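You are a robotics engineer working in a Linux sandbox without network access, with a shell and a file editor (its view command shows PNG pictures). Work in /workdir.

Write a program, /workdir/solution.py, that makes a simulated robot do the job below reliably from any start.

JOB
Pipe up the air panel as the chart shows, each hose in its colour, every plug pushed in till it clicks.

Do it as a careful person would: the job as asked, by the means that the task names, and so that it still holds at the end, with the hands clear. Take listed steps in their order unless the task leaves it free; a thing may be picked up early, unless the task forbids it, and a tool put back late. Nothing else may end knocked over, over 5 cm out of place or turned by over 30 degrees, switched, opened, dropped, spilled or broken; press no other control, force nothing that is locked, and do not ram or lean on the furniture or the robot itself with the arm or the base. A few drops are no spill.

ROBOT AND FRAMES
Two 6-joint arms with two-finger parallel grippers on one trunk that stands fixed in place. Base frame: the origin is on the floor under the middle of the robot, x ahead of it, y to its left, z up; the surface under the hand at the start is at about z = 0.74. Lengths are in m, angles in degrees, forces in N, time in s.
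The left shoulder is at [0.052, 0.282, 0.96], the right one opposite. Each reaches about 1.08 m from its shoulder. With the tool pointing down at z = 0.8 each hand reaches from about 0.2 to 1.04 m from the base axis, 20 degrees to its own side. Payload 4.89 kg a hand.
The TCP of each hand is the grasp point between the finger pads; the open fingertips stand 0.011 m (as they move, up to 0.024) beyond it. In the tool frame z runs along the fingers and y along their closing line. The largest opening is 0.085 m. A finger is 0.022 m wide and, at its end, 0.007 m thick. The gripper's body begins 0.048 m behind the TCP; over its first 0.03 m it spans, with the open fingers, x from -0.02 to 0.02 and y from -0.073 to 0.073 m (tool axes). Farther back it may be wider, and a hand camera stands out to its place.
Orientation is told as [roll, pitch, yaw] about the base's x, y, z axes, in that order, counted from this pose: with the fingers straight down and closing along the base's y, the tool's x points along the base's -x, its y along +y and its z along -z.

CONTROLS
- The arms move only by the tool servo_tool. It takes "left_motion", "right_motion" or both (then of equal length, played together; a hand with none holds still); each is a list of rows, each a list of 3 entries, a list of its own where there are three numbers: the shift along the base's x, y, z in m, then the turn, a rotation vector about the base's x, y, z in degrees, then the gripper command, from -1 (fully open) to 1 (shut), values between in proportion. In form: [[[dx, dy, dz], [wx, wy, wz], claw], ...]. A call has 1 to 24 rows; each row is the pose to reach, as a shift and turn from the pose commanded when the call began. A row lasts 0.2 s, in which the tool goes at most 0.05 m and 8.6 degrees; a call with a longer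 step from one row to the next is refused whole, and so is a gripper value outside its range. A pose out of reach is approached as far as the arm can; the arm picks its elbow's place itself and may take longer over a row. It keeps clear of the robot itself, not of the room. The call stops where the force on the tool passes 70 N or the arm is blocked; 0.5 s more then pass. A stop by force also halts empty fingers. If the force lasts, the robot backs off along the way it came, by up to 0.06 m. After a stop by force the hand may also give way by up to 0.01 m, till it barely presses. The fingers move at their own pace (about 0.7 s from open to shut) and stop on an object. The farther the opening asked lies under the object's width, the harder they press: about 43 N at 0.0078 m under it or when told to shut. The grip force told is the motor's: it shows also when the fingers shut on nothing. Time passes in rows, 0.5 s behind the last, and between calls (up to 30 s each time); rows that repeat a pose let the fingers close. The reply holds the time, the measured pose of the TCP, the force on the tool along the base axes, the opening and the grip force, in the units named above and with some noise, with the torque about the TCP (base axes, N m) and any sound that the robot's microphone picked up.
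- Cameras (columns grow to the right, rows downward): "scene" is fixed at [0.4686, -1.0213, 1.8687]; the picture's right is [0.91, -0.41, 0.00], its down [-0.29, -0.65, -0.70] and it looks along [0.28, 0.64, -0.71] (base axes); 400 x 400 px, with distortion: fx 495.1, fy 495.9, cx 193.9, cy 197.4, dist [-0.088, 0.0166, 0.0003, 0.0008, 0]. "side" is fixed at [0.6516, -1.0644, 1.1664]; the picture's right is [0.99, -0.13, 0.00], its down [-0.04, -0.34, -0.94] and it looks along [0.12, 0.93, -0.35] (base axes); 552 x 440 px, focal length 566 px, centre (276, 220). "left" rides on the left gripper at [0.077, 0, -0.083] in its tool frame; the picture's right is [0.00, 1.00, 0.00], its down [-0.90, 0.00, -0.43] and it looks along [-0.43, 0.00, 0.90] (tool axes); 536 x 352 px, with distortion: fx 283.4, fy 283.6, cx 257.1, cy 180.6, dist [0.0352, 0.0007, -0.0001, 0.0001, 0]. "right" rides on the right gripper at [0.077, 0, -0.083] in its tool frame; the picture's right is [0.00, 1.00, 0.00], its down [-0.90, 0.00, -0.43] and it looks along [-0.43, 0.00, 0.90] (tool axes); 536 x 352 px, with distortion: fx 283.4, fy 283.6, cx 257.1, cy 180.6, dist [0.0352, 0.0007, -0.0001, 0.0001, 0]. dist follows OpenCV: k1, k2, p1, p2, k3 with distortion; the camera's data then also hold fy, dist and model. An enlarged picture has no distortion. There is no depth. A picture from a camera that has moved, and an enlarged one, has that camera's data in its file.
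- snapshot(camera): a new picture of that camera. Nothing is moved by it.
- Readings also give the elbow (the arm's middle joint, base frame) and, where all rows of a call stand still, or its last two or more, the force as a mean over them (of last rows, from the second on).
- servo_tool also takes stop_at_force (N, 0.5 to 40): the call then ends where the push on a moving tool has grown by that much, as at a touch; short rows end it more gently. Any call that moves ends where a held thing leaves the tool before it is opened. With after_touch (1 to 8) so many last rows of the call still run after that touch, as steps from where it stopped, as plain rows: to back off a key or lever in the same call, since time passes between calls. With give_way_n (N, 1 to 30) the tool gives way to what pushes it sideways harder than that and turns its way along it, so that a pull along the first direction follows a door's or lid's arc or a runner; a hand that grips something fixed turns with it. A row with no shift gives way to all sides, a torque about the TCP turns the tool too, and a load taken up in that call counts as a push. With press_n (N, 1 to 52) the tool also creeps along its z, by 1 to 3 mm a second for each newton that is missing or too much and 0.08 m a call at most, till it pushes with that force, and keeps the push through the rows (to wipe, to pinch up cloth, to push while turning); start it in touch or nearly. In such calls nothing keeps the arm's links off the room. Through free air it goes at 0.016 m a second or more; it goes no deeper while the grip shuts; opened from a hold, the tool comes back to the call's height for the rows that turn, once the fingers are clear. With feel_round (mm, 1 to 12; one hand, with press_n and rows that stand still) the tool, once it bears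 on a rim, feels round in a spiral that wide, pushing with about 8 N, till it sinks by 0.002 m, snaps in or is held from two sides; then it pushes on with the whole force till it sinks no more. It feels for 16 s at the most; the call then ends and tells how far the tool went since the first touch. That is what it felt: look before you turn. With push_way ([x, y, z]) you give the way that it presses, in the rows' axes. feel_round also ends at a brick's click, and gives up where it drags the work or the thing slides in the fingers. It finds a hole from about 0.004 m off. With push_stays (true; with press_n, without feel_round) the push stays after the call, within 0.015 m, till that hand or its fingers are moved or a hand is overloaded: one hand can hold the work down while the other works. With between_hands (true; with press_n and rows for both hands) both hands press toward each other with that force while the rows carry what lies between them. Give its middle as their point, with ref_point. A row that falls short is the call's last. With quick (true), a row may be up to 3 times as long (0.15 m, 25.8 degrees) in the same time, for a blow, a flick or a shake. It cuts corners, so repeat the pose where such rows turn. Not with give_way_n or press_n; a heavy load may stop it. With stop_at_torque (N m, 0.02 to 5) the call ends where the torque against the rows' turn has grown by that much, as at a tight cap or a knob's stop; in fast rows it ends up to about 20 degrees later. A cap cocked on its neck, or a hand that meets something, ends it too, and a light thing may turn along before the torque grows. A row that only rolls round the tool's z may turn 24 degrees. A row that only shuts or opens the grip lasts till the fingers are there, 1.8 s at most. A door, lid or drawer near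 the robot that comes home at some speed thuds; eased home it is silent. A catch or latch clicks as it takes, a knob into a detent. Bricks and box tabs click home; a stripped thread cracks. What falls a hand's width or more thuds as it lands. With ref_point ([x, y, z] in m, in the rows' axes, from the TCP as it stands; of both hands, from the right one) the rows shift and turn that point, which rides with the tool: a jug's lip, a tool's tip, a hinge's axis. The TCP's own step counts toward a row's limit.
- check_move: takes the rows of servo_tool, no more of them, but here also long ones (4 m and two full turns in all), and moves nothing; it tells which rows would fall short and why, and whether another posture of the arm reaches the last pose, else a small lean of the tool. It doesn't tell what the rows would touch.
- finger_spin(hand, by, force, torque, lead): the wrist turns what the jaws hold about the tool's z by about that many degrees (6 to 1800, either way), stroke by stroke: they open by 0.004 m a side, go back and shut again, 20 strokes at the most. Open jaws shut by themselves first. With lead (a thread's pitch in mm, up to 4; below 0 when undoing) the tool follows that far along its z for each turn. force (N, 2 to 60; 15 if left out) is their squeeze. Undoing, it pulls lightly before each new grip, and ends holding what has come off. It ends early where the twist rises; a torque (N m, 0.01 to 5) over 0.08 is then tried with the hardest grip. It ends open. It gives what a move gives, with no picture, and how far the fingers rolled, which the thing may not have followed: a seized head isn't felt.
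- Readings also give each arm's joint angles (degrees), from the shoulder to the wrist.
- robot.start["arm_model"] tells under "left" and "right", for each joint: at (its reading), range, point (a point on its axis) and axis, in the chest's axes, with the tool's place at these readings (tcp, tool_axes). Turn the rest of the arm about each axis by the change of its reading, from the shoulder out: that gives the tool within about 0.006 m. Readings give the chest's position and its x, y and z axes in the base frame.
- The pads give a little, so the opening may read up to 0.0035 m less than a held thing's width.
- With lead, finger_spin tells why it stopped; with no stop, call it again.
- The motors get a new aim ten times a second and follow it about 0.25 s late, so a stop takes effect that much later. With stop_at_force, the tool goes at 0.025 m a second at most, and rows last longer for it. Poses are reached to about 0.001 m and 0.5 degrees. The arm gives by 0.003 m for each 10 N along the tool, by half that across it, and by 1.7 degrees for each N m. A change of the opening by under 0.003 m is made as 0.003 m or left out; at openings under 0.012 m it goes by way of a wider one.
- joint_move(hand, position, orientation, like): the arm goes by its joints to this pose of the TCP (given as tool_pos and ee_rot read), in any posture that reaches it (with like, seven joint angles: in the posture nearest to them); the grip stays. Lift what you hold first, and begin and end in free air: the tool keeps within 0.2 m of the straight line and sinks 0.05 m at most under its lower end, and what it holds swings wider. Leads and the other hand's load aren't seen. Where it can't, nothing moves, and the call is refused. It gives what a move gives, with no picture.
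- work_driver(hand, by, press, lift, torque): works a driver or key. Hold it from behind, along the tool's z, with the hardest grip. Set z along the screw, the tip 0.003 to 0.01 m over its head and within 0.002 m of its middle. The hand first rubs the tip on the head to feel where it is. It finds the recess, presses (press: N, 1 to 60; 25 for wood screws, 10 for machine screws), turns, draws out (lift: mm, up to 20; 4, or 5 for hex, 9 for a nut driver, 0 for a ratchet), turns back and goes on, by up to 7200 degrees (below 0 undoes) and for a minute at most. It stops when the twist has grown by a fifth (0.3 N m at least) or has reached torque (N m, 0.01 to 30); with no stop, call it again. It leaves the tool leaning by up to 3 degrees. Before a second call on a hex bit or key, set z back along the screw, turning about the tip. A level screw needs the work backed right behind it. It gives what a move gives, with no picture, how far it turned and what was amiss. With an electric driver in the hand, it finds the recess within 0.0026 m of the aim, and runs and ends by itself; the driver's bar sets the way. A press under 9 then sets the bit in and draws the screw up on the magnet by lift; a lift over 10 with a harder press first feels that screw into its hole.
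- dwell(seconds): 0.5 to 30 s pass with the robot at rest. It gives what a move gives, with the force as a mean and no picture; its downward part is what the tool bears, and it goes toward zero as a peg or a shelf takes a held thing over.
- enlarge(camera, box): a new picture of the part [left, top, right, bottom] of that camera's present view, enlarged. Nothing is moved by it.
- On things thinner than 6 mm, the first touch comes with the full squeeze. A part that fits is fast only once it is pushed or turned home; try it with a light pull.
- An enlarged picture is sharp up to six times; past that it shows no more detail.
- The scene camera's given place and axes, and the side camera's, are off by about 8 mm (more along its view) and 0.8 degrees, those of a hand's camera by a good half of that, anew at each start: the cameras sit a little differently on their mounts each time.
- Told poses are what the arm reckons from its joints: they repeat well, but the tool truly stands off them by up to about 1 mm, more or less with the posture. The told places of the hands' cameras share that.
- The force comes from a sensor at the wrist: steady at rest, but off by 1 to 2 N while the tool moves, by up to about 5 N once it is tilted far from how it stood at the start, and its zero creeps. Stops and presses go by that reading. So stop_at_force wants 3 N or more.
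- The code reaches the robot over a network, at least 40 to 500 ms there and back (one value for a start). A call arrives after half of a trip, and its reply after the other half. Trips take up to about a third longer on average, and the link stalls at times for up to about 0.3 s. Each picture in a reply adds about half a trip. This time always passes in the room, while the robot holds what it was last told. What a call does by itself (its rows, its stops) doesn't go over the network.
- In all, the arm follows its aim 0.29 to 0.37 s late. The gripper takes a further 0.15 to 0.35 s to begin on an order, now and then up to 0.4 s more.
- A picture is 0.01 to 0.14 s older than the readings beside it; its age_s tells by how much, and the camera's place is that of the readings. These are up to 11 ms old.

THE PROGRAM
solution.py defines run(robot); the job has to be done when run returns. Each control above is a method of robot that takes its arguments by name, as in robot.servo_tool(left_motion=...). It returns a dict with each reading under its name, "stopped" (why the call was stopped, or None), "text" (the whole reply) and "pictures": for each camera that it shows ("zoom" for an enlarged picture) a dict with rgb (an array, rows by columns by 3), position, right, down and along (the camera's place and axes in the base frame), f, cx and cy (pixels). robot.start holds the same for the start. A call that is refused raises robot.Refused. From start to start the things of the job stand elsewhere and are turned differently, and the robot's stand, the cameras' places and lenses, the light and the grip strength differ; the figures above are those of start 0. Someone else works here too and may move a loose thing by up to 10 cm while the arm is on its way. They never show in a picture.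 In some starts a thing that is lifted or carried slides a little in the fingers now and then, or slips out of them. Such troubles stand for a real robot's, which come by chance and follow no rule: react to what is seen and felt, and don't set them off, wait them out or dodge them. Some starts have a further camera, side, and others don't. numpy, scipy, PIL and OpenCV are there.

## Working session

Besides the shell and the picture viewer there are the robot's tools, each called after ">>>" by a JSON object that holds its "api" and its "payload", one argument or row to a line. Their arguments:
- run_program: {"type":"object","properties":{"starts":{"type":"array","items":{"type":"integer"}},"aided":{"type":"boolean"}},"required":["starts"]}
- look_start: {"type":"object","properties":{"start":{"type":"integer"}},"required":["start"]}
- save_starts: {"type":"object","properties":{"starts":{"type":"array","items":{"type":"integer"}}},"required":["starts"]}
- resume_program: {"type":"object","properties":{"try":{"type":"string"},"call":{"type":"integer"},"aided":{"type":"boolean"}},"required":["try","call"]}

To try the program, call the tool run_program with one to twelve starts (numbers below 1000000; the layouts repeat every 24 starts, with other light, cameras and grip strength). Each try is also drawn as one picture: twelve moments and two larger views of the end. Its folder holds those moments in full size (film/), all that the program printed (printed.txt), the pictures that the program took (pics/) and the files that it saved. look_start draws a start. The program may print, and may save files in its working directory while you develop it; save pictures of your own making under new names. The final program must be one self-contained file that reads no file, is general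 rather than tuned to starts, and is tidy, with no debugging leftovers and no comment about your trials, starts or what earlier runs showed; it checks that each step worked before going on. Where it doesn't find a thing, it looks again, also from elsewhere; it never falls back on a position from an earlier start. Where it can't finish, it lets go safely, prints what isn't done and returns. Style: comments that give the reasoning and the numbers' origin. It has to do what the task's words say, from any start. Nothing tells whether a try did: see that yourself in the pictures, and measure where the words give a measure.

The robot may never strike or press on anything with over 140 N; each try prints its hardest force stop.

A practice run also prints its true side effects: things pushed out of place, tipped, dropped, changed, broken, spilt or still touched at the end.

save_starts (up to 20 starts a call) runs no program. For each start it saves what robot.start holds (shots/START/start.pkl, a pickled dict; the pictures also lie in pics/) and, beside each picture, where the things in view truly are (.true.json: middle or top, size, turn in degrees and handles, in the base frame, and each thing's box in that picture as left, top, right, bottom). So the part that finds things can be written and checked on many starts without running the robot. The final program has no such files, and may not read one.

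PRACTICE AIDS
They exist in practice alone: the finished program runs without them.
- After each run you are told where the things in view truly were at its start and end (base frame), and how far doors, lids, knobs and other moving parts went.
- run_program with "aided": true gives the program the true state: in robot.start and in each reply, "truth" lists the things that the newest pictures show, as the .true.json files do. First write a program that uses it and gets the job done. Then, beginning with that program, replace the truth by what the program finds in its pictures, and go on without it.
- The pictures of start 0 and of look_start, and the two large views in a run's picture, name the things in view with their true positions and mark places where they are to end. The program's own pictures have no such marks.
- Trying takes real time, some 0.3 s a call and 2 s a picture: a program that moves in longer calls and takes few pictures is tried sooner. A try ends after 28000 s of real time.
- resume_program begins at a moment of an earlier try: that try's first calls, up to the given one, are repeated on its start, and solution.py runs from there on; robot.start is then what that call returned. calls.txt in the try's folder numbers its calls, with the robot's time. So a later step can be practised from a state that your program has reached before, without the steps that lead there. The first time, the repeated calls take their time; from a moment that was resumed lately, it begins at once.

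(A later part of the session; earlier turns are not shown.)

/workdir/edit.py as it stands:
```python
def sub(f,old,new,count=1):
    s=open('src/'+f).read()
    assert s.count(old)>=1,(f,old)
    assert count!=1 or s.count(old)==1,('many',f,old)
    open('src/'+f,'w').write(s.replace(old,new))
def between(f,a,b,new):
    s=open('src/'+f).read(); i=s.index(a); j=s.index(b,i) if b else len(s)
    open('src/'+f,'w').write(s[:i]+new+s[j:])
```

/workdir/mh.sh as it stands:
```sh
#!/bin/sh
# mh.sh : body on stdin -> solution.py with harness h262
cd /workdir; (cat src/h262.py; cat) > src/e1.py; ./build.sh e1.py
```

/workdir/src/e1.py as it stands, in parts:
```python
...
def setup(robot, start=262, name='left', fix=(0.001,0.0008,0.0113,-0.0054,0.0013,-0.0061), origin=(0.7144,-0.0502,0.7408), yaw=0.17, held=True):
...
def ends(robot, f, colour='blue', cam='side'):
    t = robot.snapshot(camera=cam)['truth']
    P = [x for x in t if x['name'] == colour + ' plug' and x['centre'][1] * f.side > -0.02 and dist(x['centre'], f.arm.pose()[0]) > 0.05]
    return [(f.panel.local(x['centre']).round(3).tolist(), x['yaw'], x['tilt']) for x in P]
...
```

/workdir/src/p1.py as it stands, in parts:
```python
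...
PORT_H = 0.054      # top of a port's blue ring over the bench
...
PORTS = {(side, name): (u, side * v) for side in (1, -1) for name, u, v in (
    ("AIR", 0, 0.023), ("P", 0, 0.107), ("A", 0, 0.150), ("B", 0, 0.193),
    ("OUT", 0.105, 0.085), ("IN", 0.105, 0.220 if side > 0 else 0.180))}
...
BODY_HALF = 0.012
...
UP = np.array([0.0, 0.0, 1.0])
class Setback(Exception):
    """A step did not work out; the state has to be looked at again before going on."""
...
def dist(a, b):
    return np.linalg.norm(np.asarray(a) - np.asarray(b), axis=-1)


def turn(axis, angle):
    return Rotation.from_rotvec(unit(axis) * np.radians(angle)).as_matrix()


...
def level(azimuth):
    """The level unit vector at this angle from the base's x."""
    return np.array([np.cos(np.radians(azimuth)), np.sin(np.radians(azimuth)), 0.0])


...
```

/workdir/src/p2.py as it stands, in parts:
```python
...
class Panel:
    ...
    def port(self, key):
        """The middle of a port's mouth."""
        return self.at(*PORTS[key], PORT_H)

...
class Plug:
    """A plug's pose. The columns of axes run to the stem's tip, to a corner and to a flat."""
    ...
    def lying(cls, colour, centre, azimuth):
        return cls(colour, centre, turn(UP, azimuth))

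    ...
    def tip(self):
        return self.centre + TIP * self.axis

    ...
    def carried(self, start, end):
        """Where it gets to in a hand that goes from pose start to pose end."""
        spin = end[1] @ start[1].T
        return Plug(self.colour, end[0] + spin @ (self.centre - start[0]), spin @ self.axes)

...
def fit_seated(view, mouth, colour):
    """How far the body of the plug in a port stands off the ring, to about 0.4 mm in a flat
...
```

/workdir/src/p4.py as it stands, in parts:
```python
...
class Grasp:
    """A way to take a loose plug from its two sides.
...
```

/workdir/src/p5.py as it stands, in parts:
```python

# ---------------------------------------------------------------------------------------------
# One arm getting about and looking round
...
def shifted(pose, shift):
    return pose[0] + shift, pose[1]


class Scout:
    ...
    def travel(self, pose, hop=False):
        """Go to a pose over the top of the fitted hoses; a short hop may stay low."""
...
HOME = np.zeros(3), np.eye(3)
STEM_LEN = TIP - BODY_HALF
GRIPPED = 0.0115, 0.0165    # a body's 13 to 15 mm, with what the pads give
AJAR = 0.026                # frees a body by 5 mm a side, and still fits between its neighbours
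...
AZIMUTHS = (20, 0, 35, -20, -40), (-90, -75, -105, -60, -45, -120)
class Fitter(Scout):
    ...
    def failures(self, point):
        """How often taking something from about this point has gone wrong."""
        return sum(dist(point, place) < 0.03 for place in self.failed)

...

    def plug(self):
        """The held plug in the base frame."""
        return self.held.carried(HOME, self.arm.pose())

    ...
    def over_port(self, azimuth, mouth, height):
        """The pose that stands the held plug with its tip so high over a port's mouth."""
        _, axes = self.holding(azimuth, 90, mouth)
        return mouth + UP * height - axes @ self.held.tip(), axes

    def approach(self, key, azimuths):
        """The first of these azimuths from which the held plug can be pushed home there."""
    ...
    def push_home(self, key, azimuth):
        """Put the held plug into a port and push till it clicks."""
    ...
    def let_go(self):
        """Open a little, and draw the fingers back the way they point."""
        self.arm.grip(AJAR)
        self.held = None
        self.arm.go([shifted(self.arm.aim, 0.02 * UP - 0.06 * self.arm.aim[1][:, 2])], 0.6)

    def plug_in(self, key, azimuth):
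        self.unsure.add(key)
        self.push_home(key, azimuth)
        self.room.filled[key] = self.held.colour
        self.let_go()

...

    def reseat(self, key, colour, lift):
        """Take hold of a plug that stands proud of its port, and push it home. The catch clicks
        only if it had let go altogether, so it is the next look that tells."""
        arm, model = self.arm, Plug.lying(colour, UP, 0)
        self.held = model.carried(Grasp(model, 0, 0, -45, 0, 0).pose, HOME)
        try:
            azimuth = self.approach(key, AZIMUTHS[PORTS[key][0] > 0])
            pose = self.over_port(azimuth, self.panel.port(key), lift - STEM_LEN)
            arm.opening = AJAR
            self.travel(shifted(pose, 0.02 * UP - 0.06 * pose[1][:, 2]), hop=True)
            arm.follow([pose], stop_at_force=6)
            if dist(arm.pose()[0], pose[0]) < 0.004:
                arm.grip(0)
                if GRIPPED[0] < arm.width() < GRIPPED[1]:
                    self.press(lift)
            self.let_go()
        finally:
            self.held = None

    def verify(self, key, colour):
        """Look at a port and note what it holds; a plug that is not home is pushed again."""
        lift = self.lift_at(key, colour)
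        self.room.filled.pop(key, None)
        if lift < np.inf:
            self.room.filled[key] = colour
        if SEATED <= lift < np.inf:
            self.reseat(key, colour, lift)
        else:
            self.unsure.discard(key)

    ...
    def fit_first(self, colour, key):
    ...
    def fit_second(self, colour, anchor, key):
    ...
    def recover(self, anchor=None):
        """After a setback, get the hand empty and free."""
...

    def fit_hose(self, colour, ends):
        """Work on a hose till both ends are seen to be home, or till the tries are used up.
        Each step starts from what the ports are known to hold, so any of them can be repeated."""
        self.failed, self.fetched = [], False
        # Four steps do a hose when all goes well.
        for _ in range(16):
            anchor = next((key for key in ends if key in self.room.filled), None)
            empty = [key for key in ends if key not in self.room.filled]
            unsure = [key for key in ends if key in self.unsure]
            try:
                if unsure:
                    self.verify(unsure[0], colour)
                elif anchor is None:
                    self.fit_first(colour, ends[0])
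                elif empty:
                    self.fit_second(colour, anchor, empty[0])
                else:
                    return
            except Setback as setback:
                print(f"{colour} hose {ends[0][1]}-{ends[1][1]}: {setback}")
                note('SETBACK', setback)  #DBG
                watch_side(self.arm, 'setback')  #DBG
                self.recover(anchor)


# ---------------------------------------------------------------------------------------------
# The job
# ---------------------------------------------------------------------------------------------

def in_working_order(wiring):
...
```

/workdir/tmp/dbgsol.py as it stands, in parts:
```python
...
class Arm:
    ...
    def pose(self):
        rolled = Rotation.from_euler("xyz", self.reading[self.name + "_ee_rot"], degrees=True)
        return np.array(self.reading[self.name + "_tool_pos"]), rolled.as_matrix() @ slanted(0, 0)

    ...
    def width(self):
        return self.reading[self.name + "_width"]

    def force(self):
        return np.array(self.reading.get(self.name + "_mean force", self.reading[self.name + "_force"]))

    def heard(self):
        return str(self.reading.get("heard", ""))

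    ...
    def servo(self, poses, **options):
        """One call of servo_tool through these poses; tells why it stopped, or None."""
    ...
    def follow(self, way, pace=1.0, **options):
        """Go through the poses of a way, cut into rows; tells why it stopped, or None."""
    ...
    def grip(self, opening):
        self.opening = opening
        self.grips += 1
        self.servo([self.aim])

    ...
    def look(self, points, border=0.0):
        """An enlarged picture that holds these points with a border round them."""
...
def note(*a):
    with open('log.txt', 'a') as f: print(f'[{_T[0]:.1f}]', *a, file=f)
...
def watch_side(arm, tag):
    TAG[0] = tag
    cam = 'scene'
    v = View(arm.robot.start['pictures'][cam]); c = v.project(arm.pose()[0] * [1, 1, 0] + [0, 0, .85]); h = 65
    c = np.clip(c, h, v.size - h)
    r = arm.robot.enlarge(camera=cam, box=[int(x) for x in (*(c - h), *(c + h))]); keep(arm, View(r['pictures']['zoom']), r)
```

```bash
cd /workdir; tail -25 src/e1.py; ls runs | tail -8; sed -n 268,300p runs/047_start487/calls.txt | cut -c1-260; cat runs/049*/log.txt | cut -c1-220 | tail -30
```

```text
    return [(f.panel.local(x['centre']).round(3).tolist(), x['yaw'], x['tilt']) for x in P]
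def tr(robot):
    t=robot.enlarge(camera='right',box=[200,120,330,206])['truth']
    print([(x['centre'],x['tilt'],x['yaw'],x['foot_top_z']) for x in t if x['name']=='green plug' and -0.2<x["centre"][1]<0])
def mk(robot,held=False):
    f = setup(robot, 487, 'right', (-0.00025, -0.00031, 0.00099, 0.00036, 0.00331, 0.00377) , origin= (0.71607, 0.00104, 0.74009) , yaw= -0.248, held=held)
    f.room.filled.update({(-1,'P'):'blue',(-1,'AIR'):'blue'})
    return f
def run(robot):
    f=mk(robot); f.room.filled[(-1,'A')]='green'; f.arm.opening=AJAR
    tr(robot)
    def press(distance):
        arm, (p, axes) = f.arm, f.arm.aim
        mouth=f.panel.port((-1,'A'))
        arm.follow([(p - (distance + 0.006) * UP, axes)], stop_at_force=22)
        tr(robot)
        for a in range(0,405,45):
            spin=turn(level(a),4)
            arm.servo([(mouth + spin @ (p - mouth) - (distance+0.008) * UP, spin @ axes)])
            print(a,arm.force(),arm.heard(),end=' '); tr(robot)
        arm.servo([(p - (distance + 0.008) * UP, axes)]); tr(robot)
    f.press=press
    f.reseat((-1,'A'),'green',0.0017)
    tr(robot)
    print(fit_seated(f.arm.look(f.panel.port((-1,'A'))+BODY_HALF*UP,0.03),f.panel.port((-1,'A')),'green'))
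041_start503
043_start490
044_start487
045_start487
046_start490
047_start487
048_start487
049_start487
268 623.6 s servo_tool
269 624.0 s enlarge
270 625.8 s enlarge
271 627.5 s servo_tool
272 629.1 s servo_tool
273 632.4 s servo_tool
274 633.6 s servo_tool
275 635.1 s servo_tool
276 636.4 s servo_tool
277 638.8 s servo_tool
278 640.4 s servo_tool
279 640.8 s enlarge
280 646.2 s servo_tool
281 646.6 s enlarge
282 652.1 s servo_tool
283 652.5 s enlarge
284 658.3 s servo_tool
285 658.7 s enlarge
286 664.3 s servo_tool
287 668.3 s servo_tool
288 670.0 s servo_tool
289 671.3 s servo_tool
290 672.5 s servo_tool
291 674.9 s servo_tool
292 676.5 s servo_tool
293 676.9 s enlarge
294 682.3 s servo_tool
295 682.7 s enlarge
296 688.1 s servo_tool
297 688.5 s enlarge
298 694.0 s servo_tool
299 694.4 s enlarge
300 699.6 s servo_tool
[0.0] approach (-1, 'A') [ 0.0004  0.0102 -0.005   0.0122  0.0121]
[643.0]    r n=1  p=[0.6544, -0.1487, 0.8839] q=[17, 31, 119, 194, 102, 13] F=[2.1, -0.3, -0.4] w=0.0258  
[647.0]    r n=2 {'stop_at_force': 6} p=[0.6965, -0.1486, 0.8208] q=[16, 42, 113, 199, 101, 12] F=[1.7, -0.7, -0.2] w=0.0258  
[648.8]    r n=1  p=[0.6965, -0.1494, 0.8212] q=[16, 42, 113, 199, 101, 12] F=[1.8, -1.5, 0.4] w=0.0133  
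[650.2]    r n=1 {'stop_at_force': 22} p=[0.696, -0.1496, 0.8207] q=[16, 42, 113, 200, 101, 12] F=[-0.2, -3.0, 15.3] w=0.0133  
[652.0]    r n=1  p=[0.6961, -0.1517, 0.8203] q=[15, 42, 114, 202, 98, 13] F=[-0.9, -5.2, 18.1] w=0.0133  
[653.8]    r n=1  p=[0.6975, -0.1509, 0.8213] q=[15, 41, 113, 197, 98, 13] F=[0.1, -5.8, 18.9] w=0.0133  
[655.7]    r n=1  p=[0.6984, -0.1499, 0.8217] q=[15, 40, 112, 194, 100, 12] F=[0.4, -5.4, 17.3] w=0.0133  
[657.4]    r n=1  p=[0.6979, -0.148, 0.8213] q=[17, 41, 112, 195, 103, 11] F=[0.1, -3.6, 17.2] w=0.0133  
[659.3]    r n=1  p=[0.6962, -0.1476, 0.8204] q=[17, 43, 112, 199, 105, 10] F=[-1.9, -4.3, 17.9] w=0.0133  
[661.2]    r n=1  p=[0.6946, -0.1482, 0.8192] q=[17, 44, 113, 204, 105, 10] F=[-2.3, -3.9, 17.9] w=0.0133  
[663.0]    r n=1  p=[0.694, -0.1497, 0.8185] q=[16, 44, 114, 207, 103, 11] F=[-0.2, -5.9, 17.8] w=0.0133  
[664.9]    r n=1  p=[0.6947, -0.1511, 0.819] q=[15, 44, 114, 206, 100, 12] F=[-0.4, -5.4, 16.0] w=0.0133  
[666.7]    r n=1  p=[0.696, -0.1517, 0.8199] q=[14, 42, 114, 202, 98, 13] F=[-0.2, -5.3, 16.3] w=0.0133  
[668.5]    r n=1  p=[0.6962, -0.1497, 0.82] q=[16, 42, 113, 201, 102, 12] F=[-2.1, -6.5, 17.4] w=0.0133  
[671.1]    r n=1  p=[0.6962, -0.1499, 0.82] q=[16, 42, 113, 201, 102, 12] F=[2.0, -1.4, -0.4] w=0.0255  
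[672.7]    r n=3  p=[0.6543, -0.1492, 0.8731] q=[17, 32, 120, 196, 102, 12] F=[2.2, -0.1, -0.6] w=0.0258  
[672.7]    pic k001 
```

```bash
cd /workdir; cat > tmp/b487.py <<'E'
def tr(robot):
    t=robot.enlarge(camera='right',box=[200,120,330,206])['truth']
    print([(x['centre'],x['tilt'],x['yaw'],x['foot_top_z']) for x in t if x['name']=='green plug' and -0.2<x["centre"][1]<0])
def mk(robot,held=False):
    f = setup(robot, 487, 'right', (-0.00025, -0.00031, 0.00099, 0.00036, 0.00331, 0.00377) , origin= (0.71607, 0.00104, 0.74009) , yaw= -0.248, held=held)
    f.room.filled.update({(-1,'P'):'blue',(-1,'AIR'):'blue'})
    return f
E
(cat tmp/b487.py; cat <<'E'
def run(robot):
    f=mk(robot); f.room.filled[(-1,'A')]='green'; f.arm.opening=AJAR
    tr(robot)
    def press(distance):
        arm, (p, axes) = f.arm, f.arm.aim
        for d in (6,9,12,15,18,21):
            arm.servo([(p - (distance+d/1000) * UP, axes)]*3)
            print(d,arm.force(),arm.pose()[0]-p,arm.width(),arm.heard(),end=' '); tr(robot)
            if arm.force()[2]>40: break
    f.press=press
    f.reseat((-1,'A'),'green',0.0017)
    tr(robot)
    print(fit_seated(f.arm.look(f.panel.port((-1,'A'))+BODY_HALF*UP,0.03),f.panel.port((-1,'A')),'green'))
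E
) | ./mh.sh
```

```text
(no output)
```

>>> {"api": "resume_program", "payload": {
  "try": "047_start487",
  "call": 279,
  "aided": true
}}

```text
start 487: the program ran to its end; ended at 667 s after 20 calls; force stops 0; side effects: none; picture: runs/050_start487/film.png
truly, at the start (base frame, m): blue air hose middle [0.975, 0.181, 0.743]; blue plug middle [0.952, 0.018, 0.746], turned -168.0 degrees; blue plug middle [1.042, 0.334, 0.746], turned 156.0 degrees; green air hose middle [0.969, 0.264, 0.744]; green plug middle [1.007, 0.101, 0.746], turned -150.0 degrees; green plug middle [0.933, 0.427, 0.746], turned -167.0 degrees; orange air hose middle [1.048, 0.197, 0.743]; orange plug middle [1.013, 0.033, 0.746], turned 165.0 degrees; orange plug middle [1.083, 0.361, 0.746], turned 165.0 degrees; blue air hose middle [0.92, -0.302, 0.743]; blue plug middle [0.927, -0.134, 0.746], turned -174.0 degrees; blue plug middle [0.912, -0.47, 0.746], turned -174.0 degrees; green air hose middle [1.033, -0.187, 0.743]; green plug middle [1.002, -0.022, 0.746], turned -157.0 degrees; green plug middle [1.064, -0.352, 0.746], turned -159.0 degrees; orange air hose middle [0.906, -0.218, 0.743]
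truly, at the end (base frame, m): blue air hose middle [0.975, 0.181, 0.743]; blue plug middle [0.952, 0.018, 0.746], turned -168.0 degrees; blue plug middle [1.042, 0.334, 0.746], turned 156.0 degrees; green air hose middle [0.969, 0.264, 0.744]; green plug middle [1.007, 0.101, 0.746], turned -150.0 degrees; green plug middle [0.933, 0.427, 0.746], turned -167.0 degrees; orange air hose middle [1.048, 0.197, 0.743]; orange plug middle [1.013, 0.033, 0.746], turned 165.0 degrees; orange plug middle [1.083, 0.361, 0.746], turned 165.0 degrees; blue air hose middle [0.732, -0.1, 0.844]; blue plug middle [0.715, -0.023, 0.8], turned 32.0 degrees; blue plug middle [0.715, -0.107, 0.8], turned -179.0 degrees; green air hose middle [0.718, -0.207, 0.793]; green plug middle [0.739, -0.344, 0.748], turned 39.0 degrees; green plug middle [0.714, -0.15, 0.802], turned -91.0 degrees; orange air hose middle [0.904, -0.217, 0.743]
[([0.714, -0.15, 0.802], 3, -91.0, [0.784, 0.821])]
6 [-0.81 -3.25 14.44] [-0.0005 -0.0004 -0.0001] 0.0133  [([0.714, -0.15, 0.802], 4, -92.0, [0.784, 0.821])]
9 [-2.72 -4.83 18.42] [-0.0009 -0.0005 -0.0012] 0.0133  [([0.714, -0.15, 0.802], 4, -92.0, [0.783, 0.82])]
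12 [-3.47 -5.35 23.15] [-0.001  -0.0006 -0.0014] 0.0133  [([0.714, -0.15, 0.802], 4, -92.0, [0.783, 0.82])]
15 [-3.29 -5.36 28.25] [-0.0008 -0.0009 -0.0023] 0.0133  [([0.714, -0.15, 0.802], 5, -92.0, [0.783, 0.82])]
18 [-2.15 -7.16 22.87] [-0.0009 -0.0009 -0.0082] 0.0129  [([0.713, -0.15, 0.801], 7, -91.0, [0.782, 0.82])]
21 [-2.92 -7.29 27.82] [-0.001  -0.0009 -0.0083] 0.0129  [([0.713, -0.15, 0.801], 7, -91.0, [0.782, 0.82])]
[([0.714, -0.15, 0.802], 4, -91.0, [0.784, 0.821])]
0.001114370317666939
```

```bash
cd /workdir; grep -n -i "push\|snap\|lift\|probe\|felt" runs/047_start487/log.txt | cut -c1-230 | tail -50; echo; grep -n -i "push\|snap\|lift\|probe\|felt\|stop_at" runs/046_start490/log.txt | cut -c1-230 | tail -30
```

```text
195:[500.9] lift_out [-0.0523 -0.1348  0.0471] (180, 0.048)
201:[529.0]    pic k054 lifted
242:[604.3] probe -0.0008631084251199406 [0.1263 1.0071 0.8631] [ 2.3 -0.4  0.5]
243:[613.9]    r n=2 {'press_n': 9, 'push_way': [0, 0, -1], 'feel_round': 2} p=[0.6981, -0.1504, 0.8244] q=[16, 42, 114, 202, 101, 10] F=[2.0, -0.4, 6.7] w=0.0143  stopped in row 2 (right hand): it sank and bears again, or is held
244:[613.9] felt 0.006305644897478757 [ 0.4025 -0.6301 -6.3056]
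246:[615.4] push 22 -0.00980253118448144  0.0143 24.2
248:[616.6] push 34 -0.015402531184481379  0.0133 25.3
264:[629.1] probe 0.00027882813927326833 [-0.2536  0.2201 -0.2788] [ 1.9 -0.8 -0.5]
265:[632.4]    r n=2 {'press_n': 9, 'push_way': [0, 0, -1], 'feel_round': 3} p=[0.6966, -0.1498, 0.8184] q=[16, 45, 114, 208, 103, 11] F=[-0.2, -0.3, 6.0] w=0.0133  stopped in row 2 (right hand): it sank and bears again, or is hel
266:[632.4] felt 0.006924763609768236 [-1.5743  0.3557 -6.9248]
269:[635.1] push 22 -0.010174545521525476  0.0133 24.7
270:[636.4]    r n=1 {'stop_at_force': 34} p=[0.6957, -0.1501, 0.8144] q=[16, 46, 114, 211, 103, 10] F=[-3.9, -0.8, 24.9] w=0.0133 snap 
271:[636.4] push 34 -0.011279808306345625 snap 0.0133 25.0
275:[640.4] lift (-1, 'A') None 1.8
278:[646.2] lift (-1, 'A') 0 1.4
281:[652.1] lift (-1, 'A') -22 1.7
284:[658.3] lift (-1, 'A') 22 1.7
290:[671.3] push 22 -0.009716989538649697  0.0133 24.9
292:[672.5] push 34 -0.010978858524677788  0.0133 24.9
296:[676.5] lift (-1, 'A') None 1.0
299:[682.3] lift (-1, 'A') 0 1.0
302:[688.1] lift (-1, 'A') -22 1.2
305:[694.0] lift (-1, 'A') 22 1.3
311:[706.5] push 22 -0.010550559135107225  0.0133 24.8
313:[707.7] push 34 -0.011813213356633052  0.0133 24.8
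317:[711.8] lift (-1, 'A') None 1.9
320:[717.8] lift (-1, 'A') 0 1.7
323:[723.2] lift (-1, 'A') -22 3.2
326:[729.3] lift (-1, 'A') 22 2.1
332:[742.0] push 22 -0.010384016143291826  0.0133 24.6
334:[743.2] push 34 -0.010947456323311573  0.0133 24.4
338:[747.6] lift (-1, 'A') None 2.2
341:[753.0] lift (-1, 'A') 0 2.2
344:[758.1] lift (-1, 'A') -22 3.2
347:[764.0] lift (-1, 'A') 22 2.2
353:[776.1] push 22 -0.010250390823437767  0.0133 24.6
355:[777.5] push 34 -0.010413213356632985  0.0133 24.6
359:[781.7] lift (-1, 'A') None 2.2
362:[786.9] lift (-1, 'A') 0 2.3
365:[791.8] lift (-1, 'A') -22 3.2
368:[797.4] lift (-1, 'A') 22 2.4
374:[809.5] push 22 -0.010450517057157889  0.0133 24.8
376:[810.8] push 34 -0.012181545620334862  0.0133 24.4
380:[814.5] lift (-1, 'A') None 0.2
411:[853.0] probe 0.0018328928389377275 [-0.5682 -0.1054 -1.8329] [-2.   1.8  2.5]
412:[860.3]    r n=2 {'press_n': 9, 'push_way': [0, 0, -1], 'feel_round': 2} p=[0.8188, -0.1035, 0.8235] q=[1, 53, 72, 127, 44, -90] F=[-0.1, -2.8, 9.4] w=0.0133  stopped in row 2 (right hand): it sank and bears again, or is held 
413:[860.3] felt 0.007157217548354411 [-0.2693  0.2292 -7.1572]
414:[861.8]    r n=1 {'stop_at_force': 22} p=[0.8192, -0.1036, 0.8187] q=[0, 53, 72, 127, 44, -90] F=[-1.0, -1.6, 15.0] w=0.0129 snap 
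415:[861.8] push 22 -0.012319017890753577 snap 0.0129 24.6
419:[865.6] lift (-1, 'OUT') None 0.2

3:[238.7]    r n=2 {'stop_at_force': 6} p=[0.7704, -0.1045, 0.8194] q=[1, 48, 83, 131, 45, -89] F=[1.4, -1.1, -0.3] w=0.0263  
5:[241.1]    r n=1 {'stop_at_force': 22} p=[0.7704, -0.1049, 0.8185] q=[1, 48, 83, 131, 44, -89] F=[-3.2, -1.8, 13.8] w=0.0144  
6:[241.1] push 22 -0.011387191548591975  0.0144 26.7
7:[242.1]    r n=1 {'stop_at_force': 34} p=[0.7703, -0.1047, 0.8144] q=[1, 49, 83, 132, 44, -89] F=[-5.8, -4.5, 20.4] w=0.0144  
8:[242.1] push 34 -0.015420517057157808  0.0144 26.9
12:[245.2] lift (-1, 'OUT') None 0.3
```

```bash
cd /workdir; (cat tmp/b487.py; cat <<'E'
def run(robot):
    f=mk(robot); f.room.filled[(-1,'A')]='green'; f.arm.opening=AJAR
    print([x for x in robot.enlarge(camera='right',box=[200,120,330,206])['truth'] if 'green plug' in x['name'] or 'port' in x['name']][:3])
    def press(distance):
        arm, (p, axes) = f.arm, f.arm.aim
        mouth=f.panel.port((-1,'A'))
        print('mouth',mouth,'tcp',p)
        tr(robot)
        for a in range(0,405,45):
            spin=turn(level(a),5)
            arm.servo([(mouth + spin @ (p - mouth) - 0.002 * UP, spin @ axes)]*3)
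            print(a,arm.force(),arm.heard(),end=' '); tr(robot)
        arm.servo([(p - 0.002 * UP, axes)]*3); print(arm.force(),arm.heard(),end=' ');tr(robot)
        arm.servo([(p - 0.009 * UP, axes)]*3); print(arm.force(),arm.heard(),end=' ');tr(robot)
    f.press=press
    f.reseat((-1,'A'),'green',0.0017)
    tr(robot)
    print(fit_seated(f.arm.look(f.panel.port((-1,'A'))+BODY_HALF*UP,0.03),f.panel.port((-1,'A')),'green'))
E
) | ./mh.sh
```

```text
(no output)
```

>>> {"api": "resume_program", "payload": {
  "try": "047_start487",
  "call": 279,
  "aided": true
}}

```text
start 487: the program ran to its end; ended at 679 s after 31 calls; force stops 0; side effects: none; picture: runs/051_start487/film.png
truly, at the start (base frame, m): blue air hose middle [0.975, 0.181, 0.743]; blue plug middle [0.952, 0.018, 0.746], turned -168.0 degrees; blue plug middle [1.042, 0.334, 0.746], turned 156.0 degrees; green air hose middle [0.969, 0.264, 0.744]; green plug middle [1.007, 0.101, 0.746], turned -150.0 degrees; green plug middle [0.933, 0.427, 0.746], turned -167.0 degrees; orange air hose middle [1.048, 0.197, 0.743]; orange plug middle [1.013, 0.033, 0.746], turned 165.0 degrees; orange plug middle [1.083, 0.361, 0.746], turned 165.0 degrees; blue air hose middle [0.92, -0.302, 0.743]; blue plug middle [0.927, -0.134, 0.746], turned -174.0 degrees; blue plug middle [0.912, -0.47, 0.746], turned -174.0 degrees; green air hose middle [1.033, -0.187, 0.743]; green plug middle [1.002, -0.022, 0.746], turned -157.0 degrees; green plug middle [1.064, -0.352, 0.746], turned -159.0 degrees; orange air hose middle [0.906, -0.218, 0.743]
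truly, at the end (base frame, m): blue air hose middle [0.975, 0.181, 0.743]; blue plug middle [0.952, 0.018, 0.746], turned -168.0 degrees; blue plug middle [1.042, 0.334, 0.746], turned 156.0 degrees; green air hose middle [0.969, 0.264, 0.744]; green plug middle [1.007, 0.101, 0.746], turned -150.0 degrees; green plug middle [0.933, 0.427, 0.746], turned -167.0 degrees; orange air hose middle [1.048, 0.197, 0.743]; orange plug middle [1.013, 0.033, 0.746], turned 165.0 degrees; orange plug middle [1.083, 0.361, 0.746], turned 165.0 degrees; blue air hose middle [0.732, -0.1, 0.844]; blue plug middle [0.715, -0.023, 0.8], turned 32.0 degrees; blue plug middle [0.715, -0.107, 0.8], turned -179.0 degrees; green air hose middle [0.719, -0.208, 0.793]; green plug middle [0.741, -0.345, 0.748], turned 39.0 degrees; green plug middle [0.714, -0.15, 0.802], turned -92.0 degrees; orange air hose middle [0.904, -0.217, 0.743]
[{'name': 'green plug', 'centre': [1.007, 0.101, 0.746], 'size': [0.013, 0.015, 0.036], 'yaw': -150.0, 'tilt': 90, 'foot_top_z': [0.74, 0.753]}, {'name': 'green plug', 'centre': [0.933, 0.427, 0.746], 'size': [0.013, 0.015, 0.036], 'yaw': -167.0, 'tilt': 90, 'foot_top_z': [0.74, 0.753]}, {'name': 'green plug', 'centre': [0.739, -0.344, 0.748], 'size': [0.013, 0.015, 0.036], 'yaw': 39.0, 'tilt': 88, 'foot_top_z': [0.737, 0.758]}]
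mouth [ 0.7154 -0.149   0.7941] tcp [ 0.6967 -0.1489  0.821 ]
[([0.714, -0.149, 0.803], 4, -92.0, [0.784, 0.821])]
0 [-0.03 -4.    4.79]  [([0.714, -0.151, 0.803], 4, -92.0, [0.784, 0.821])]
45 [ 0.9  -5.23  4.81]  [([0.715, -0.15, 0.803], 2, -92.0, [0.784, 0.821])]
90 [ 2.58 -3.65  4.46]  [([0.715, -0.15, 0.803], 2, -92.0, [0.784, 0.821])]
135 [ 2.76 -3.81  2.82]  [([0.715, -0.149, 0.803], 5, -92.0, [0.784, 0.821])]
180 [ 0.87 -2.6   5.12]  [([0.714, -0.148, 0.803], 7, -92.0, [0.784, 0.822])]
225 [ 0.09 -2.35  6.38]  [([0.713, -0.149, 0.803], 8, -92.0, [0.784, 0.822])]
270 [ 0.44 -5.06  6.22]  [([0.713, -0.15, 0.803], 8, -92.0, [0.784, 0.822])]
315 [ 0.76 -5.31  5.02]  [([0.713, -0.151, 0.803], 7, -92.0, [0.784, 0.822])]
360 [ 1.16 -5.48  4.75]  [([0.714, -0.151, 0.803], 5, -92.0, [0.784, 0.821])]
[ 0.84 -4.32  3.85]  [([0.714, -0.15, 0.803], 3, -92.0, [0.784, 0.821])]
[-2.07 -6.45 15.48]  [([0.714, -0.15, 0.802], 4, -92.0, [0.783, 0.821])]
[([0.714, -0.15, 0.802], 4, -92.0, [0.784, 0.821])]
0.001091451176564197
```

```bash
cd /workdir; sed -n '/def press/,/def push_home/p' src_041/p5.py; grep -n "GRIPPED" src/*.py
```

```text
    def press(self, distance):
        """Push the held plug down by at most so far; tells whether it clicked.

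        The catch takes about 14 N, and push fits up to 30. Under that push the arm gives by up
        to 7 mm and a weak grip lets the plug creep, so a harder push goes a little farther.
        """
        for force, more in ((22, distance + 0.006), (34, 0.006)):
            self.arm.follow([shifted(self.arm.aim, -UP * more)], stop_at_force=force)
            note('push', force, self.plug().tip()[2] - self.panel.bench - PORT_H, self.arm.heard(), self.arm.width(), self.arm.reading[self.arm.name + '_finger_force'])  #DBG
            if "snap" in self.arm.heard():
                return True
            if self.arm.width() < GRIPPED[0]:
                break
        return False

    def push_home(self, key, azimuth):
src/p5.py:197:GRIPPED = 0.0115, 0.0165    # a body's 13 to 15 mm, with what the pads give
src/p5.py:331:        if not GRIPPED[0] < arm.width() < GRIPPED[1]:
src/p5.py:690:        if "snap" not in arm.heard() and arm.width() > GRIPPED[0]:
src/p5.py:721:            if arm.width() < GRIPPED[0]:
src/p5.py:784:                if GRIPPED[0] < arm.width() < GRIPPED[1]:
src/p5.py:833:        if self.held is not None and arm.width() > GRIPPED[0]:
```

```bash
cd /workdir; cat > e.py <<'E'
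from edit import *
between('p5.py','    def press(self, distance):','    def push_home(','''    def press(self, distance):
        """Push the held plug down by at most so far; tells whether it clicked.

        The catch takes about 14 N, and push fits up to 30. Under that push the arm gives by up
        to 7 mm and a weak grip lets the plug creep, so a harder push goes a little farther.
        """
        for force, more in ((22, distance + 0.006), (34, 0.006)):
            self.arm.follow([shifted(self.arm.aim, -UP * more)], stop_at_force=force)
            note('push', force, self.plug().tip()[2] - self.panel.bench - PORT_H, self.arm.heard(), self.arm.width(), self.arm.reading[self.arm.name + '_finger_force'])  #DBG
            if "snap" in self.arm.heard():
                return True
            if not self.grips_plug():
                break
        return False

''')
sub('p5.py','''        if not GRIPPED[0] < arm.width() < GRIPPED[1]:
            raise Setback(f"the fingers shut''','''        if not self.grips_plug():
            raise Setback(f"the fingers shut''')
sub('p5.py','''            if arm.width() < GRIPPED[0]:
                raise Setback("the plug slipped''','''            if not self.grips_plug():
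                raise Setback("the plug slipped''')
sub('p5.py','''        if self.held is not None and arm.width() > GRIPPED[0]:''','''        if self.held is not None and self.grips_plug():''')
sub('p5.py','''    def plug(self):
        """The held plug''','''    def grips_plug(self):
        return GRIPPED[0] < self.arm.width() < GRIPPED[1]

    def plug(self):
        """The held plug''')
between('p5.py','    def reseat(self','    def verify(','''    def reseat(self, key, colour, lift):
        """Take hold of a plug that stands proud of its port, and push it home. The catch clicks
        only if it had let go altogether, so it is the next look that tells. A plug that one push
        has not helped is jammed off centre: that one is drawn back and put in afresh."""
        arm, port, model = self.arm, self.panel.port(key), Plug.lying(colour, UP, 0)
        jammed = self.failures(port) > 0
        self.failed.append(port)
        self.held = model.carried(Grasp(model, 0, 0, -45, 0, 0).pose, HOME)
        azimuth = self.approach(key, AZIMUTHS[PORTS[key][0] > 0])
        pose = self.over_port(azimuth, port, lift - STEM_LEN)
        arm.opening = AJAR
        self.travel(shifted(pose, 0.02 * UP - 0.06 * pose[1][:, 2]), hop=True)
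        arm.follow([pose], stop_at_force=6)
        if dist(arm.pose()[0], pose[0]) < 0.004:
            arm.grip(0)
        if self.grips_plug() and jammed:
            del self.room.filled[key]
            return self.plug_in(key, azimuth)
        if self.grips_plug():
            self.press(lift)
        self.let_go()

''')
between('p5.py','    def fit_hose(self','# ------------------------------------------------------------','''    def fit_hose(self, colour, ends):
        """Work on a hose till both ends are seen to be home, or till the tries are used up.
        Each step starts from what the ports are known to hold, so any of them can be repeated."""
        def anchor():
            return next((key for key in ends if key in self.room.filled), None)

        self.failed, self.fetched = [], False
        # Four steps do a hose when all goes well.
        for _ in range(16):
            empty = [key for key in ends if key not in self.room.filled]
            # A plug that won't go home must not keep the other end waiting.
            unsure = [key for key in ends if key in self.unsure and self.failures(self.panel.port(key)) < 4]
            try:
                if unsure:
                    self.verify(unsure[0], colour)
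                elif anchor() is None:
                    self.fit_first(colour, ends[0])
                elif empty:
                    self.fit_second(colour, anchor(), empty[0])
                else:
                    return
            except Setback as setback:
                print(f"{colour} hose {ends[0][1]}-{ends[1][1]}: {setback}")
                note('SETBACK', setback)  #DBG
                watch_side(self.arm, 'setback')  #DBG
                self.recover(anchor())


''')
E
python3 e.py; (cat tmp/b487.py; cat <<'E'
def run(robot):
    f=mk(robot); f.room.filled[(-1,'A')]='green'; f.arm.opening=AJAR
    f.unsure.add((-1,'A'))
    f.fit_hose('green',[(-1,'A'),(-1,'OUT')])
    print(f.unsure, f.room.filled)
E
) | ./mh.sh
```

```text
(no output)
```

>>> {"api": "resume_program", "payload": {
  "try": "047_start487",
  "call": 279,
  "aided": true
}}

```text
start 487: the program ran to its end; ended at 883 s after 108 calls; force stops 0; side effects: none; picture: runs/052_start487/film.png
truly, at the start (base frame, m): blue air hose middle [0.975, 0.181, 0.743]; blue plug middle [0.952, 0.018, 0.746], turned -168.0 degrees; blue plug middle [1.042, 0.334, 0.746], turned 156.0 degrees; green air hose middle [0.969, 0.264, 0.744]; green plug middle [1.007, 0.101, 0.746], turned -150.0 degrees; green plug middle [0.933, 0.427, 0.746], turned -167.0 degrees; orange air hose middle [1.048, 0.197, 0.743]; orange plug middle [1.013, 0.033, 0.746], turned 165.0 degrees; orange plug middle [1.083, 0.361, 0.746], turned 165.0 degrees; blue air hose middle [0.92, -0.302, 0.743]; blue plug middle [0.927, -0.134, 0.746], turned -174.0 degrees; blue plug middle [0.912, -0.47, 0.746], turned -174.0 degrees; green air hose middle [1.033, -0.187, 0.743]; green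 plug middle [1.002, -0.022, 0.746], turned -157.0 degrees; green plug middle [1.064, -0.352, 0.746], turned -159.0 degrees; orange air hose middle [0.906, -0.218, 0.743]
truly, at the end (base frame, m): blue air hose middle [0.975, 0.181, 0.743]; blue plug middle [0.952, 0.018, 0.746], turned -168.0 degrees; blue plug middle [1.042, 0.334, 0.746], turned 156.0 degrees; green air hose middle [0.969, 0.264, 0.744]; green plug middle [1.007, 0.101, 0.746], turned -150.0 degrees; green plug middle [0.933, 0.427, 0.746], turned -167.0 degrees; orange air hose middle [1.048, 0.197, 0.743]; orange plug middle [1.013, 0.033, 0.746], turned 165.0 degrees; orange plug middle [1.083, 0.361, 0.746], turned 165.0 degrees; blue air hose middle [0.733, -0.098, 0.84]; blue plug middle [0.715, -0.023, 0.8], turned 32.0 degrees; blue plug middle [0.715, -0.107, 0.8], turned -179.0 degrees; green air hose middle [0.763, -0.11, 0.838]; green plug middle [0.82, -0.085, 0.8], turned -19.0 degrees; green plug middle [0.715, -0.15, 0.8], turned -90.0 degrees; orange air hose middle [0.904, -0.217, 0.743]
set() {(-1, 'P'): 'blue', (-1, 'AIR'): 'blue', (-1, 'A'): 'green', (-1, 'OUT'): 'green'}
```

```bash
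cd /workdir; cut -c1-210 runs/052_start487/log.txt | grep -v "pic k" | head -90
```

```text
[0.0] lift (-1, 'A') None 1.7
[647.4]    r n=1  p=[0.6463, -0.1489, 0.9041] q=[18, 32, 122, 205, 105, 12] F=[2.3, -0.2, -0.9] w=0.0598  
[647.4] lift (-1, 'A') 0 1.4
[653.7]    r n=3  p=[0.6515, -0.1749, 0.9037] q=[5, 29, 127, 208, 77, -10] F=[1.7, -0.2, 0.7] w=0.0598  
[653.7] lift (-1, 'A') -22 1.7
[660.4]    r n=6  p=[0.6515, -0.1237, 0.9041] q=[28, 35, 111, 187, 128, 35] F=[2.8, -0.4, -1.0] w=0.0598  
[660.4] lift (-1, 'A') 22 1.6
[660.4] approach (-1, 'A') [ 0.0004  0.0102 -0.005   0.0122  0.0121]
[666.4]    r n=3  p=[0.6543, -0.149, 0.8833] q=[17, 31, 120, 194, 102, 13] F=[2.2, 0.2, -0.2] w=0.0258  
[670.4]    r n=2 {'stop_at_force': 6} p=[0.6966, -0.1492, 0.8212] q=[16, 42, 113, 199, 101, 12] F=[1.1, -0.8, 0.3] w=0.0258  
[672.0]    r n=1  p=[0.6965, -0.1495, 0.8214] q=[16, 42, 113, 199, 101, 12] F=[1.5, -1.5, 0.3] w=0.0133  
[673.3]    r n=1 {'stop_at_force': 22} p=[0.6962, -0.1495, 0.821] q=[16, 42, 113, 200, 102, 12] F=[0.4, -4.4, 15.3] w=0.0133  
[673.3] push 22 -0.009983265528997927  0.0133 25.1
[674.6]    r n=1 {'stop_at_force': 34} p=[0.6961, -0.1495, 0.8197] q=[16, 42, 113, 201, 102, 12] F=[-3.3, -5.0, 23.2] w=0.0133  
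[674.6] push 34 -0.011147289826995706  0.0133 25.2
[677.1]    r n=1  p=[0.6961, -0.1498, 0.8199] q=[16, 42, 113, 201, 102, 12] F=[2.1, -1.2, -0.4] w=0.0255  
[678.7]    r n=3  p=[0.6539, -0.1484, 0.869] q=[17, 33, 120, 196, 102, 12] F=[2.3, -0.1, -0.7] w=0.0258  
[678.7] lift (-1, 'A') None 1.1
[684.9]    r n=1  p=[0.646, -0.1495, 0.9038] q=[18, 31, 122, 205, 104, 11] F=[2.2, 0.0, -0.5] w=0.0598  
[684.9] lift (-1, 'A') 0 1.0
[690.8]    r n=3  p=[0.6514, -0.1749, 0.9042] q=[5, 29, 127, 208, 77, -10] F=[1.8, 0.0, 0.9] w=0.0598  
[690.8] lift (-1, 'A') -22 1.3
[697.5]    r n=6  p=[0.6516, -0.1234, 0.9038] q=[28, 35, 111, 187, 128, 36] F=[2.8, -0.3, -0.9] w=0.0598  
[697.5] lift (-1, 'A') 22 1.3
[697.5] approach (-1, 'A') [ 0.0004  0.0102 -0.005   0.0122  0.0121]
[703.7]    r n=3  p=[0.655, -0.1489, 0.8834] q=[17, 31, 119, 194, 102, 12] F=[2.0, 0.0, -0.1] w=0.0258  
[707.7]    r n=2 {'stop_at_force': 6} p=[0.6964, -0.149, 0.8206] q=[16, 42, 113, 199, 101, 12] F=[1.8, -0.7, 0.4] w=0.0258  
[709.3]    r n=1  p=[0.6963, -0.1495, 0.8207] q=[16, 42, 113, 199, 101, 12] F=[1.7, -1.8, 0.4] w=0.0133  
[710.5]    r n=1  p=[0.6962, -0.1483, 0.8415] q=[16, 39, 113, 196, 101, 12] F=[2.2, -0.6, -0.6] w=0.0133 pop 
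[710.5] measure 0.83 [-0.3274 -1.1312 -2.3518] [ 2.7463 -3.6127  0.9167] w 0.0133 behind 0.25
[710.5] hold slant 41 covered 17 past -0.6
[710.5] ring [ 2.8228 -0.776  -1.6707] 0.65
[714.5]    r n=1  p=[0.7018, -0.1495, 0.8378] q=[15, 38, 112, 190, 100, 12] F=[1.8, -0.5, 0.0] w=0.0133  
[716.2]    r n=1 {'stop_at_force': 7} p=[0.7018, -0.1497, 0.8317] q=[15, 39, 112, 192, 100, 12] F=[1.5, -0.5, 0.4] w=0.0133  stopped in row 1 (right hand): the force on the tool changed by as much as was asked;
[716.2] probe -0.0008975444593289916 [ 0.4943 -0.1689  0.8975] [ 1.5 -0.5  0.4]
[723.3]    r n=2 {'press_n': 9, 'push_way': [0, 0, -1], 'feel_round': 2} p=[0.6979, -0.1495, 0.8241] q=[16, 40, 112, 194, 101, 12] F=[1.8, -1.1, 7.2] w=0.0133  stopped in row 2 (right hand): it sank and bears a
[723.3] felt 0.006394298708615631 [-2.6862 -0.5482 -6.3943]
[724.5]    r n=1  p=[0.6982, -0.1495, 0.8243] q=[16, 40, 112, 193, 101, 12] F=[-3.6, -1.2, 1.2] w=0.0133  
[726.0]    r n=1 {'stop_at_force': 22} p=[0.6986, -0.1493, 0.8212] q=[16, 41, 112, 196, 102, 12] F=[-2.5, -3.4, 18.8] w=0.0133  
[726.0] push 22 -0.010118771174061854  0.0133 24.9
[727.2]    r n=1 {'stop_at_force': 34} p=[0.6984, -0.1493, 0.8203] q=[16, 42, 112, 197, 102, 12] F=[-6.1, -6.0, 27.8] w=0.0129  
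[727.2] push 34 -0.01084156469575754  0.0129 24.6
[729.1]    r n=1 {'stop_at_force': 12} p=[0.6996, -0.1495, 0.8219] q=[16, 40, 112, 193, 101, 12] F=[-0.8, -1.7, -8.4] w=0.0129  
[730.4]    r n=1  p=[0.7006, -0.1485, 0.8419] q=[15, 38, 112, 190, 100, 12] F=[1.9, -0.2, -0.2] w=0.0129  
[730.4] measure 0.91 [-0.3313  0.2142 -0.1777] [ 0.8263  5.0576 -2.8283] w 0.0129 behind 0.27
[730.4] hold slant 47 covered 18 past 0.5
[730.4] ring [ 2.8138 -0.7518 -2.0579] 0.58
[734.6]    r n=2  p=[0.7002, -0.1505, 0.8358] q=[16, 41, 113, 201, 102, 11] F=[2.0, -0.2, -0.1] w=0.0129  
[736.3]    r n=1 {'stop_at_force': 7} p=[0.7, -0.1503, 0.8291] q=[16, 42, 113, 202, 102, 11] F=[2.4, 0.1, 0.1] w=0.0129  stopped in row 1 (right hand): the force on the tool changed by as much as was asked; the
[736.3] probe -0.0005826303368546837 [ 0.1711 -0.332   0.5826] [2.4 0.1 0.1]
[743.4]    r n=2 {'press_n': 9, 'push_way': [0, 0, -1], 'feel_round': 3} p=[0.6966, -0.1495, 0.8222] q=[16, 43, 113, 204, 103, 11] F=[2.1, -1.1, 7.1] w=0.0129  stopped in row 2 (right hand): it sank and bears a
[743.4] felt 0.00607869929421645 [-2.7327 -0.0849 -6.0787]
[744.6]    r n=1  p=[0.6969, -0.1495, 0.8223] q=[16, 43, 113, 203, 103, 11] F=[-3.4, -0.7, 1.6] w=0.0133  
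[746.1]    r n=1 {'stop_at_force': 22} p=[0.6968, -0.1495, 0.8185] q=[17, 44, 113, 205, 103, 11] F=[-5.2, -1.9, 17.4] w=0.0129  
[746.1] push 22 -0.010902081241317259  0.0129 24.7
[747.3]    r n=1 {'stop_at_force': 34} p=[0.6971, -0.1494, 0.8173] q=[17, 45, 113, 207, 104, 11] F=[-4.8, -2.4, 26.5] w=0.0129  
[747.3] push 34 -0.011850648932529025  0.0129 24.6
[749.1]    r n=1 {'stop_at_force': 12} p=[0.6981, -0.1495, 0.8231] q=[16, 43, 113, 203, 103, 11] F=[0.2, -1.0, -3.4] w=0.0129  
[750.4]    r n=1  p=[0.6986, -0.1495, 0.8396] q=[16, 40, 113, 200, 102, 11] F=[2.7, -0.2, -0.7] w=0.0129  
[750.4] measure 0.91 [-1.9113  0.4943 -0.2478] [ 0.9337  2.1981 -1.0738] w 0.0129 behind 0.19
[750.4] hold slant 50 covered 17 past 2.6
[750.4] ring [ 2.7689 -0.7541 -1.7153] 0.65
[754.5]    r n=1  p=[0.6993, -0.1503, 0.8325] q=[16, 43, 114, 205, 102, 11] F=[2.4, 0.2, 0.0] w=0.0129  
[756.1]    r n=1 {'stop_at_force': 7} p=[0.6991, -0.1502, 0.827] q=[16, 43, 114, 205, 102, 11] F=[0.9, -0.2, 0.8] w=0.0129  stopped in row 1 (right hand): the force on the tool changed by as much as was asked; 
[756.1] probe -0.0008015278398832981 [-0.6257  0.1111  0.8015] [ 0.9 -0.2  0.8]
[760.7]    r n=2 {'press_n': 9, 'push_way': [0, 0, -1], 'feel_round': 4} p=[0.6972, -0.1499, 0.8204] q=[16, 44, 114, 207, 103, 11] F=[-0.8, -0.6, 6.6] w=0.0129  stopped in row 2 (right hand): it sank and bears 
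[760.7] felt 0.005588837691990367 [-2.1203  0.3722 -5.5888]
[761.9]    r n=1  p=[0.6974, -0.15, 0.8204] q=[16, 44, 114, 207, 102, 11] F=[-1.5, 0.5, 0.4] w=0.0129  
[763.4]    r n=1 {'stop_at_force': 22} p=[0.6969, -0.1502, 0.8168] q=[16, 46, 114, 209, 103, 11] F=[-3.6, -0.6, 18.0] w=0.0129  
[763.4] push 22 -0.010097317250771627  0.0129 25.1
[764.7]    r n=1 {'stop_at_force': 34} p=[0.6967, -0.1501, 0.8147] q=[16, 46, 114, 210, 103, 11] F=[-6.7, -2.4, 25.3] w=0.0129 snap 
[764.7] push 34 -0.01207256211570091 snap 0.0129 24.7
[767.1]    r n=1  p=[0.6966, -0.1503, 0.815] q=[16, 46, 114, 210, 103, 11] F=[2.4, -0.7, 0.4] w=0.0258  
[768.7]    r n=3  p=[0.6522, -0.1501, 0.8601] q=[18, 37, 121, 206, 104, 12] F=[2.5, -0.6, -0.6] w=0.0258  
[768.7] lift (-1, 'A') None 1.4
[775.0]    r n=1  p=[0.647, -0.1495, 0.9038] q=[18, 31, 122, 204, 105, 12] F=[2.1, -0.1, -0.3] w=0.0598  
[775.0] lift (-1, 'A') 0 1.3
[780.7]    r n=3  p=[0.6515, -0.1749, 0.9037] q=[5, 29, 127, 208, 77, -10] F=[2.0, 0.0, 0.8] w=0.0598  
[780.7] lift (-1, 'A') -22 1.9
[787.2]    r n=6  p=[0.6517, -0.1239, 0.9041] q=[28, 35, 111, 187, 128, 36] F=[2.6, -0.2, -1.2] w=0.0598  
[787.2] lift (-1, 'A') 22 1.8
[787.2] approach (-1, 'A') [ 0.0004  0.0102 -0.005   0.0122  0.0121]
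[792.9]    r n=3  p=[0.6552, -0.1491, 0.8832] q=[17, 31, 119, 194, 102, 12] F=[1.7, 0.0, 0.0] w=0.0258  
[797.0]    r n=2 {'stop_at_force': 6} p=[0.6969, -0.1492, 0.821] q=[16, 42, 113, 199, 101, 12] F=[1.9, -0.4, 0.3] w=0.0258  
[798.8]    r n=1  p=[0.697, -0.1496, 0.8214] q=[16, 42, 113, 199, 102, 12] F=[1.8, -1.9, 0.6] w=0.0133  
[800.0]    r n=1  p=[0.6965, -0.1486, 0.8405] q=[16, 39, 113, 196, 101, 12] F=[2.0, -0.7, -0.4] w=0.0133 pop 
[800.0] measure 0.87 [-0.1789 -1.0117 -2.328 ] [-0.0397 -2.628   1.3879] w 0.0133 behind 0.25
[800.0] hold slant 42 covered 16 past -0.6
[800.0] ring [ 2.5605 -0.7249 -1.8761] 0.65
[804.2]    r n=1  p=[0.7013, -0.1502, 0.8375] q=[15, 38, 112, 191, 100, 12] F=[1.5, -0.4, -0.2] w=0.0133  
```

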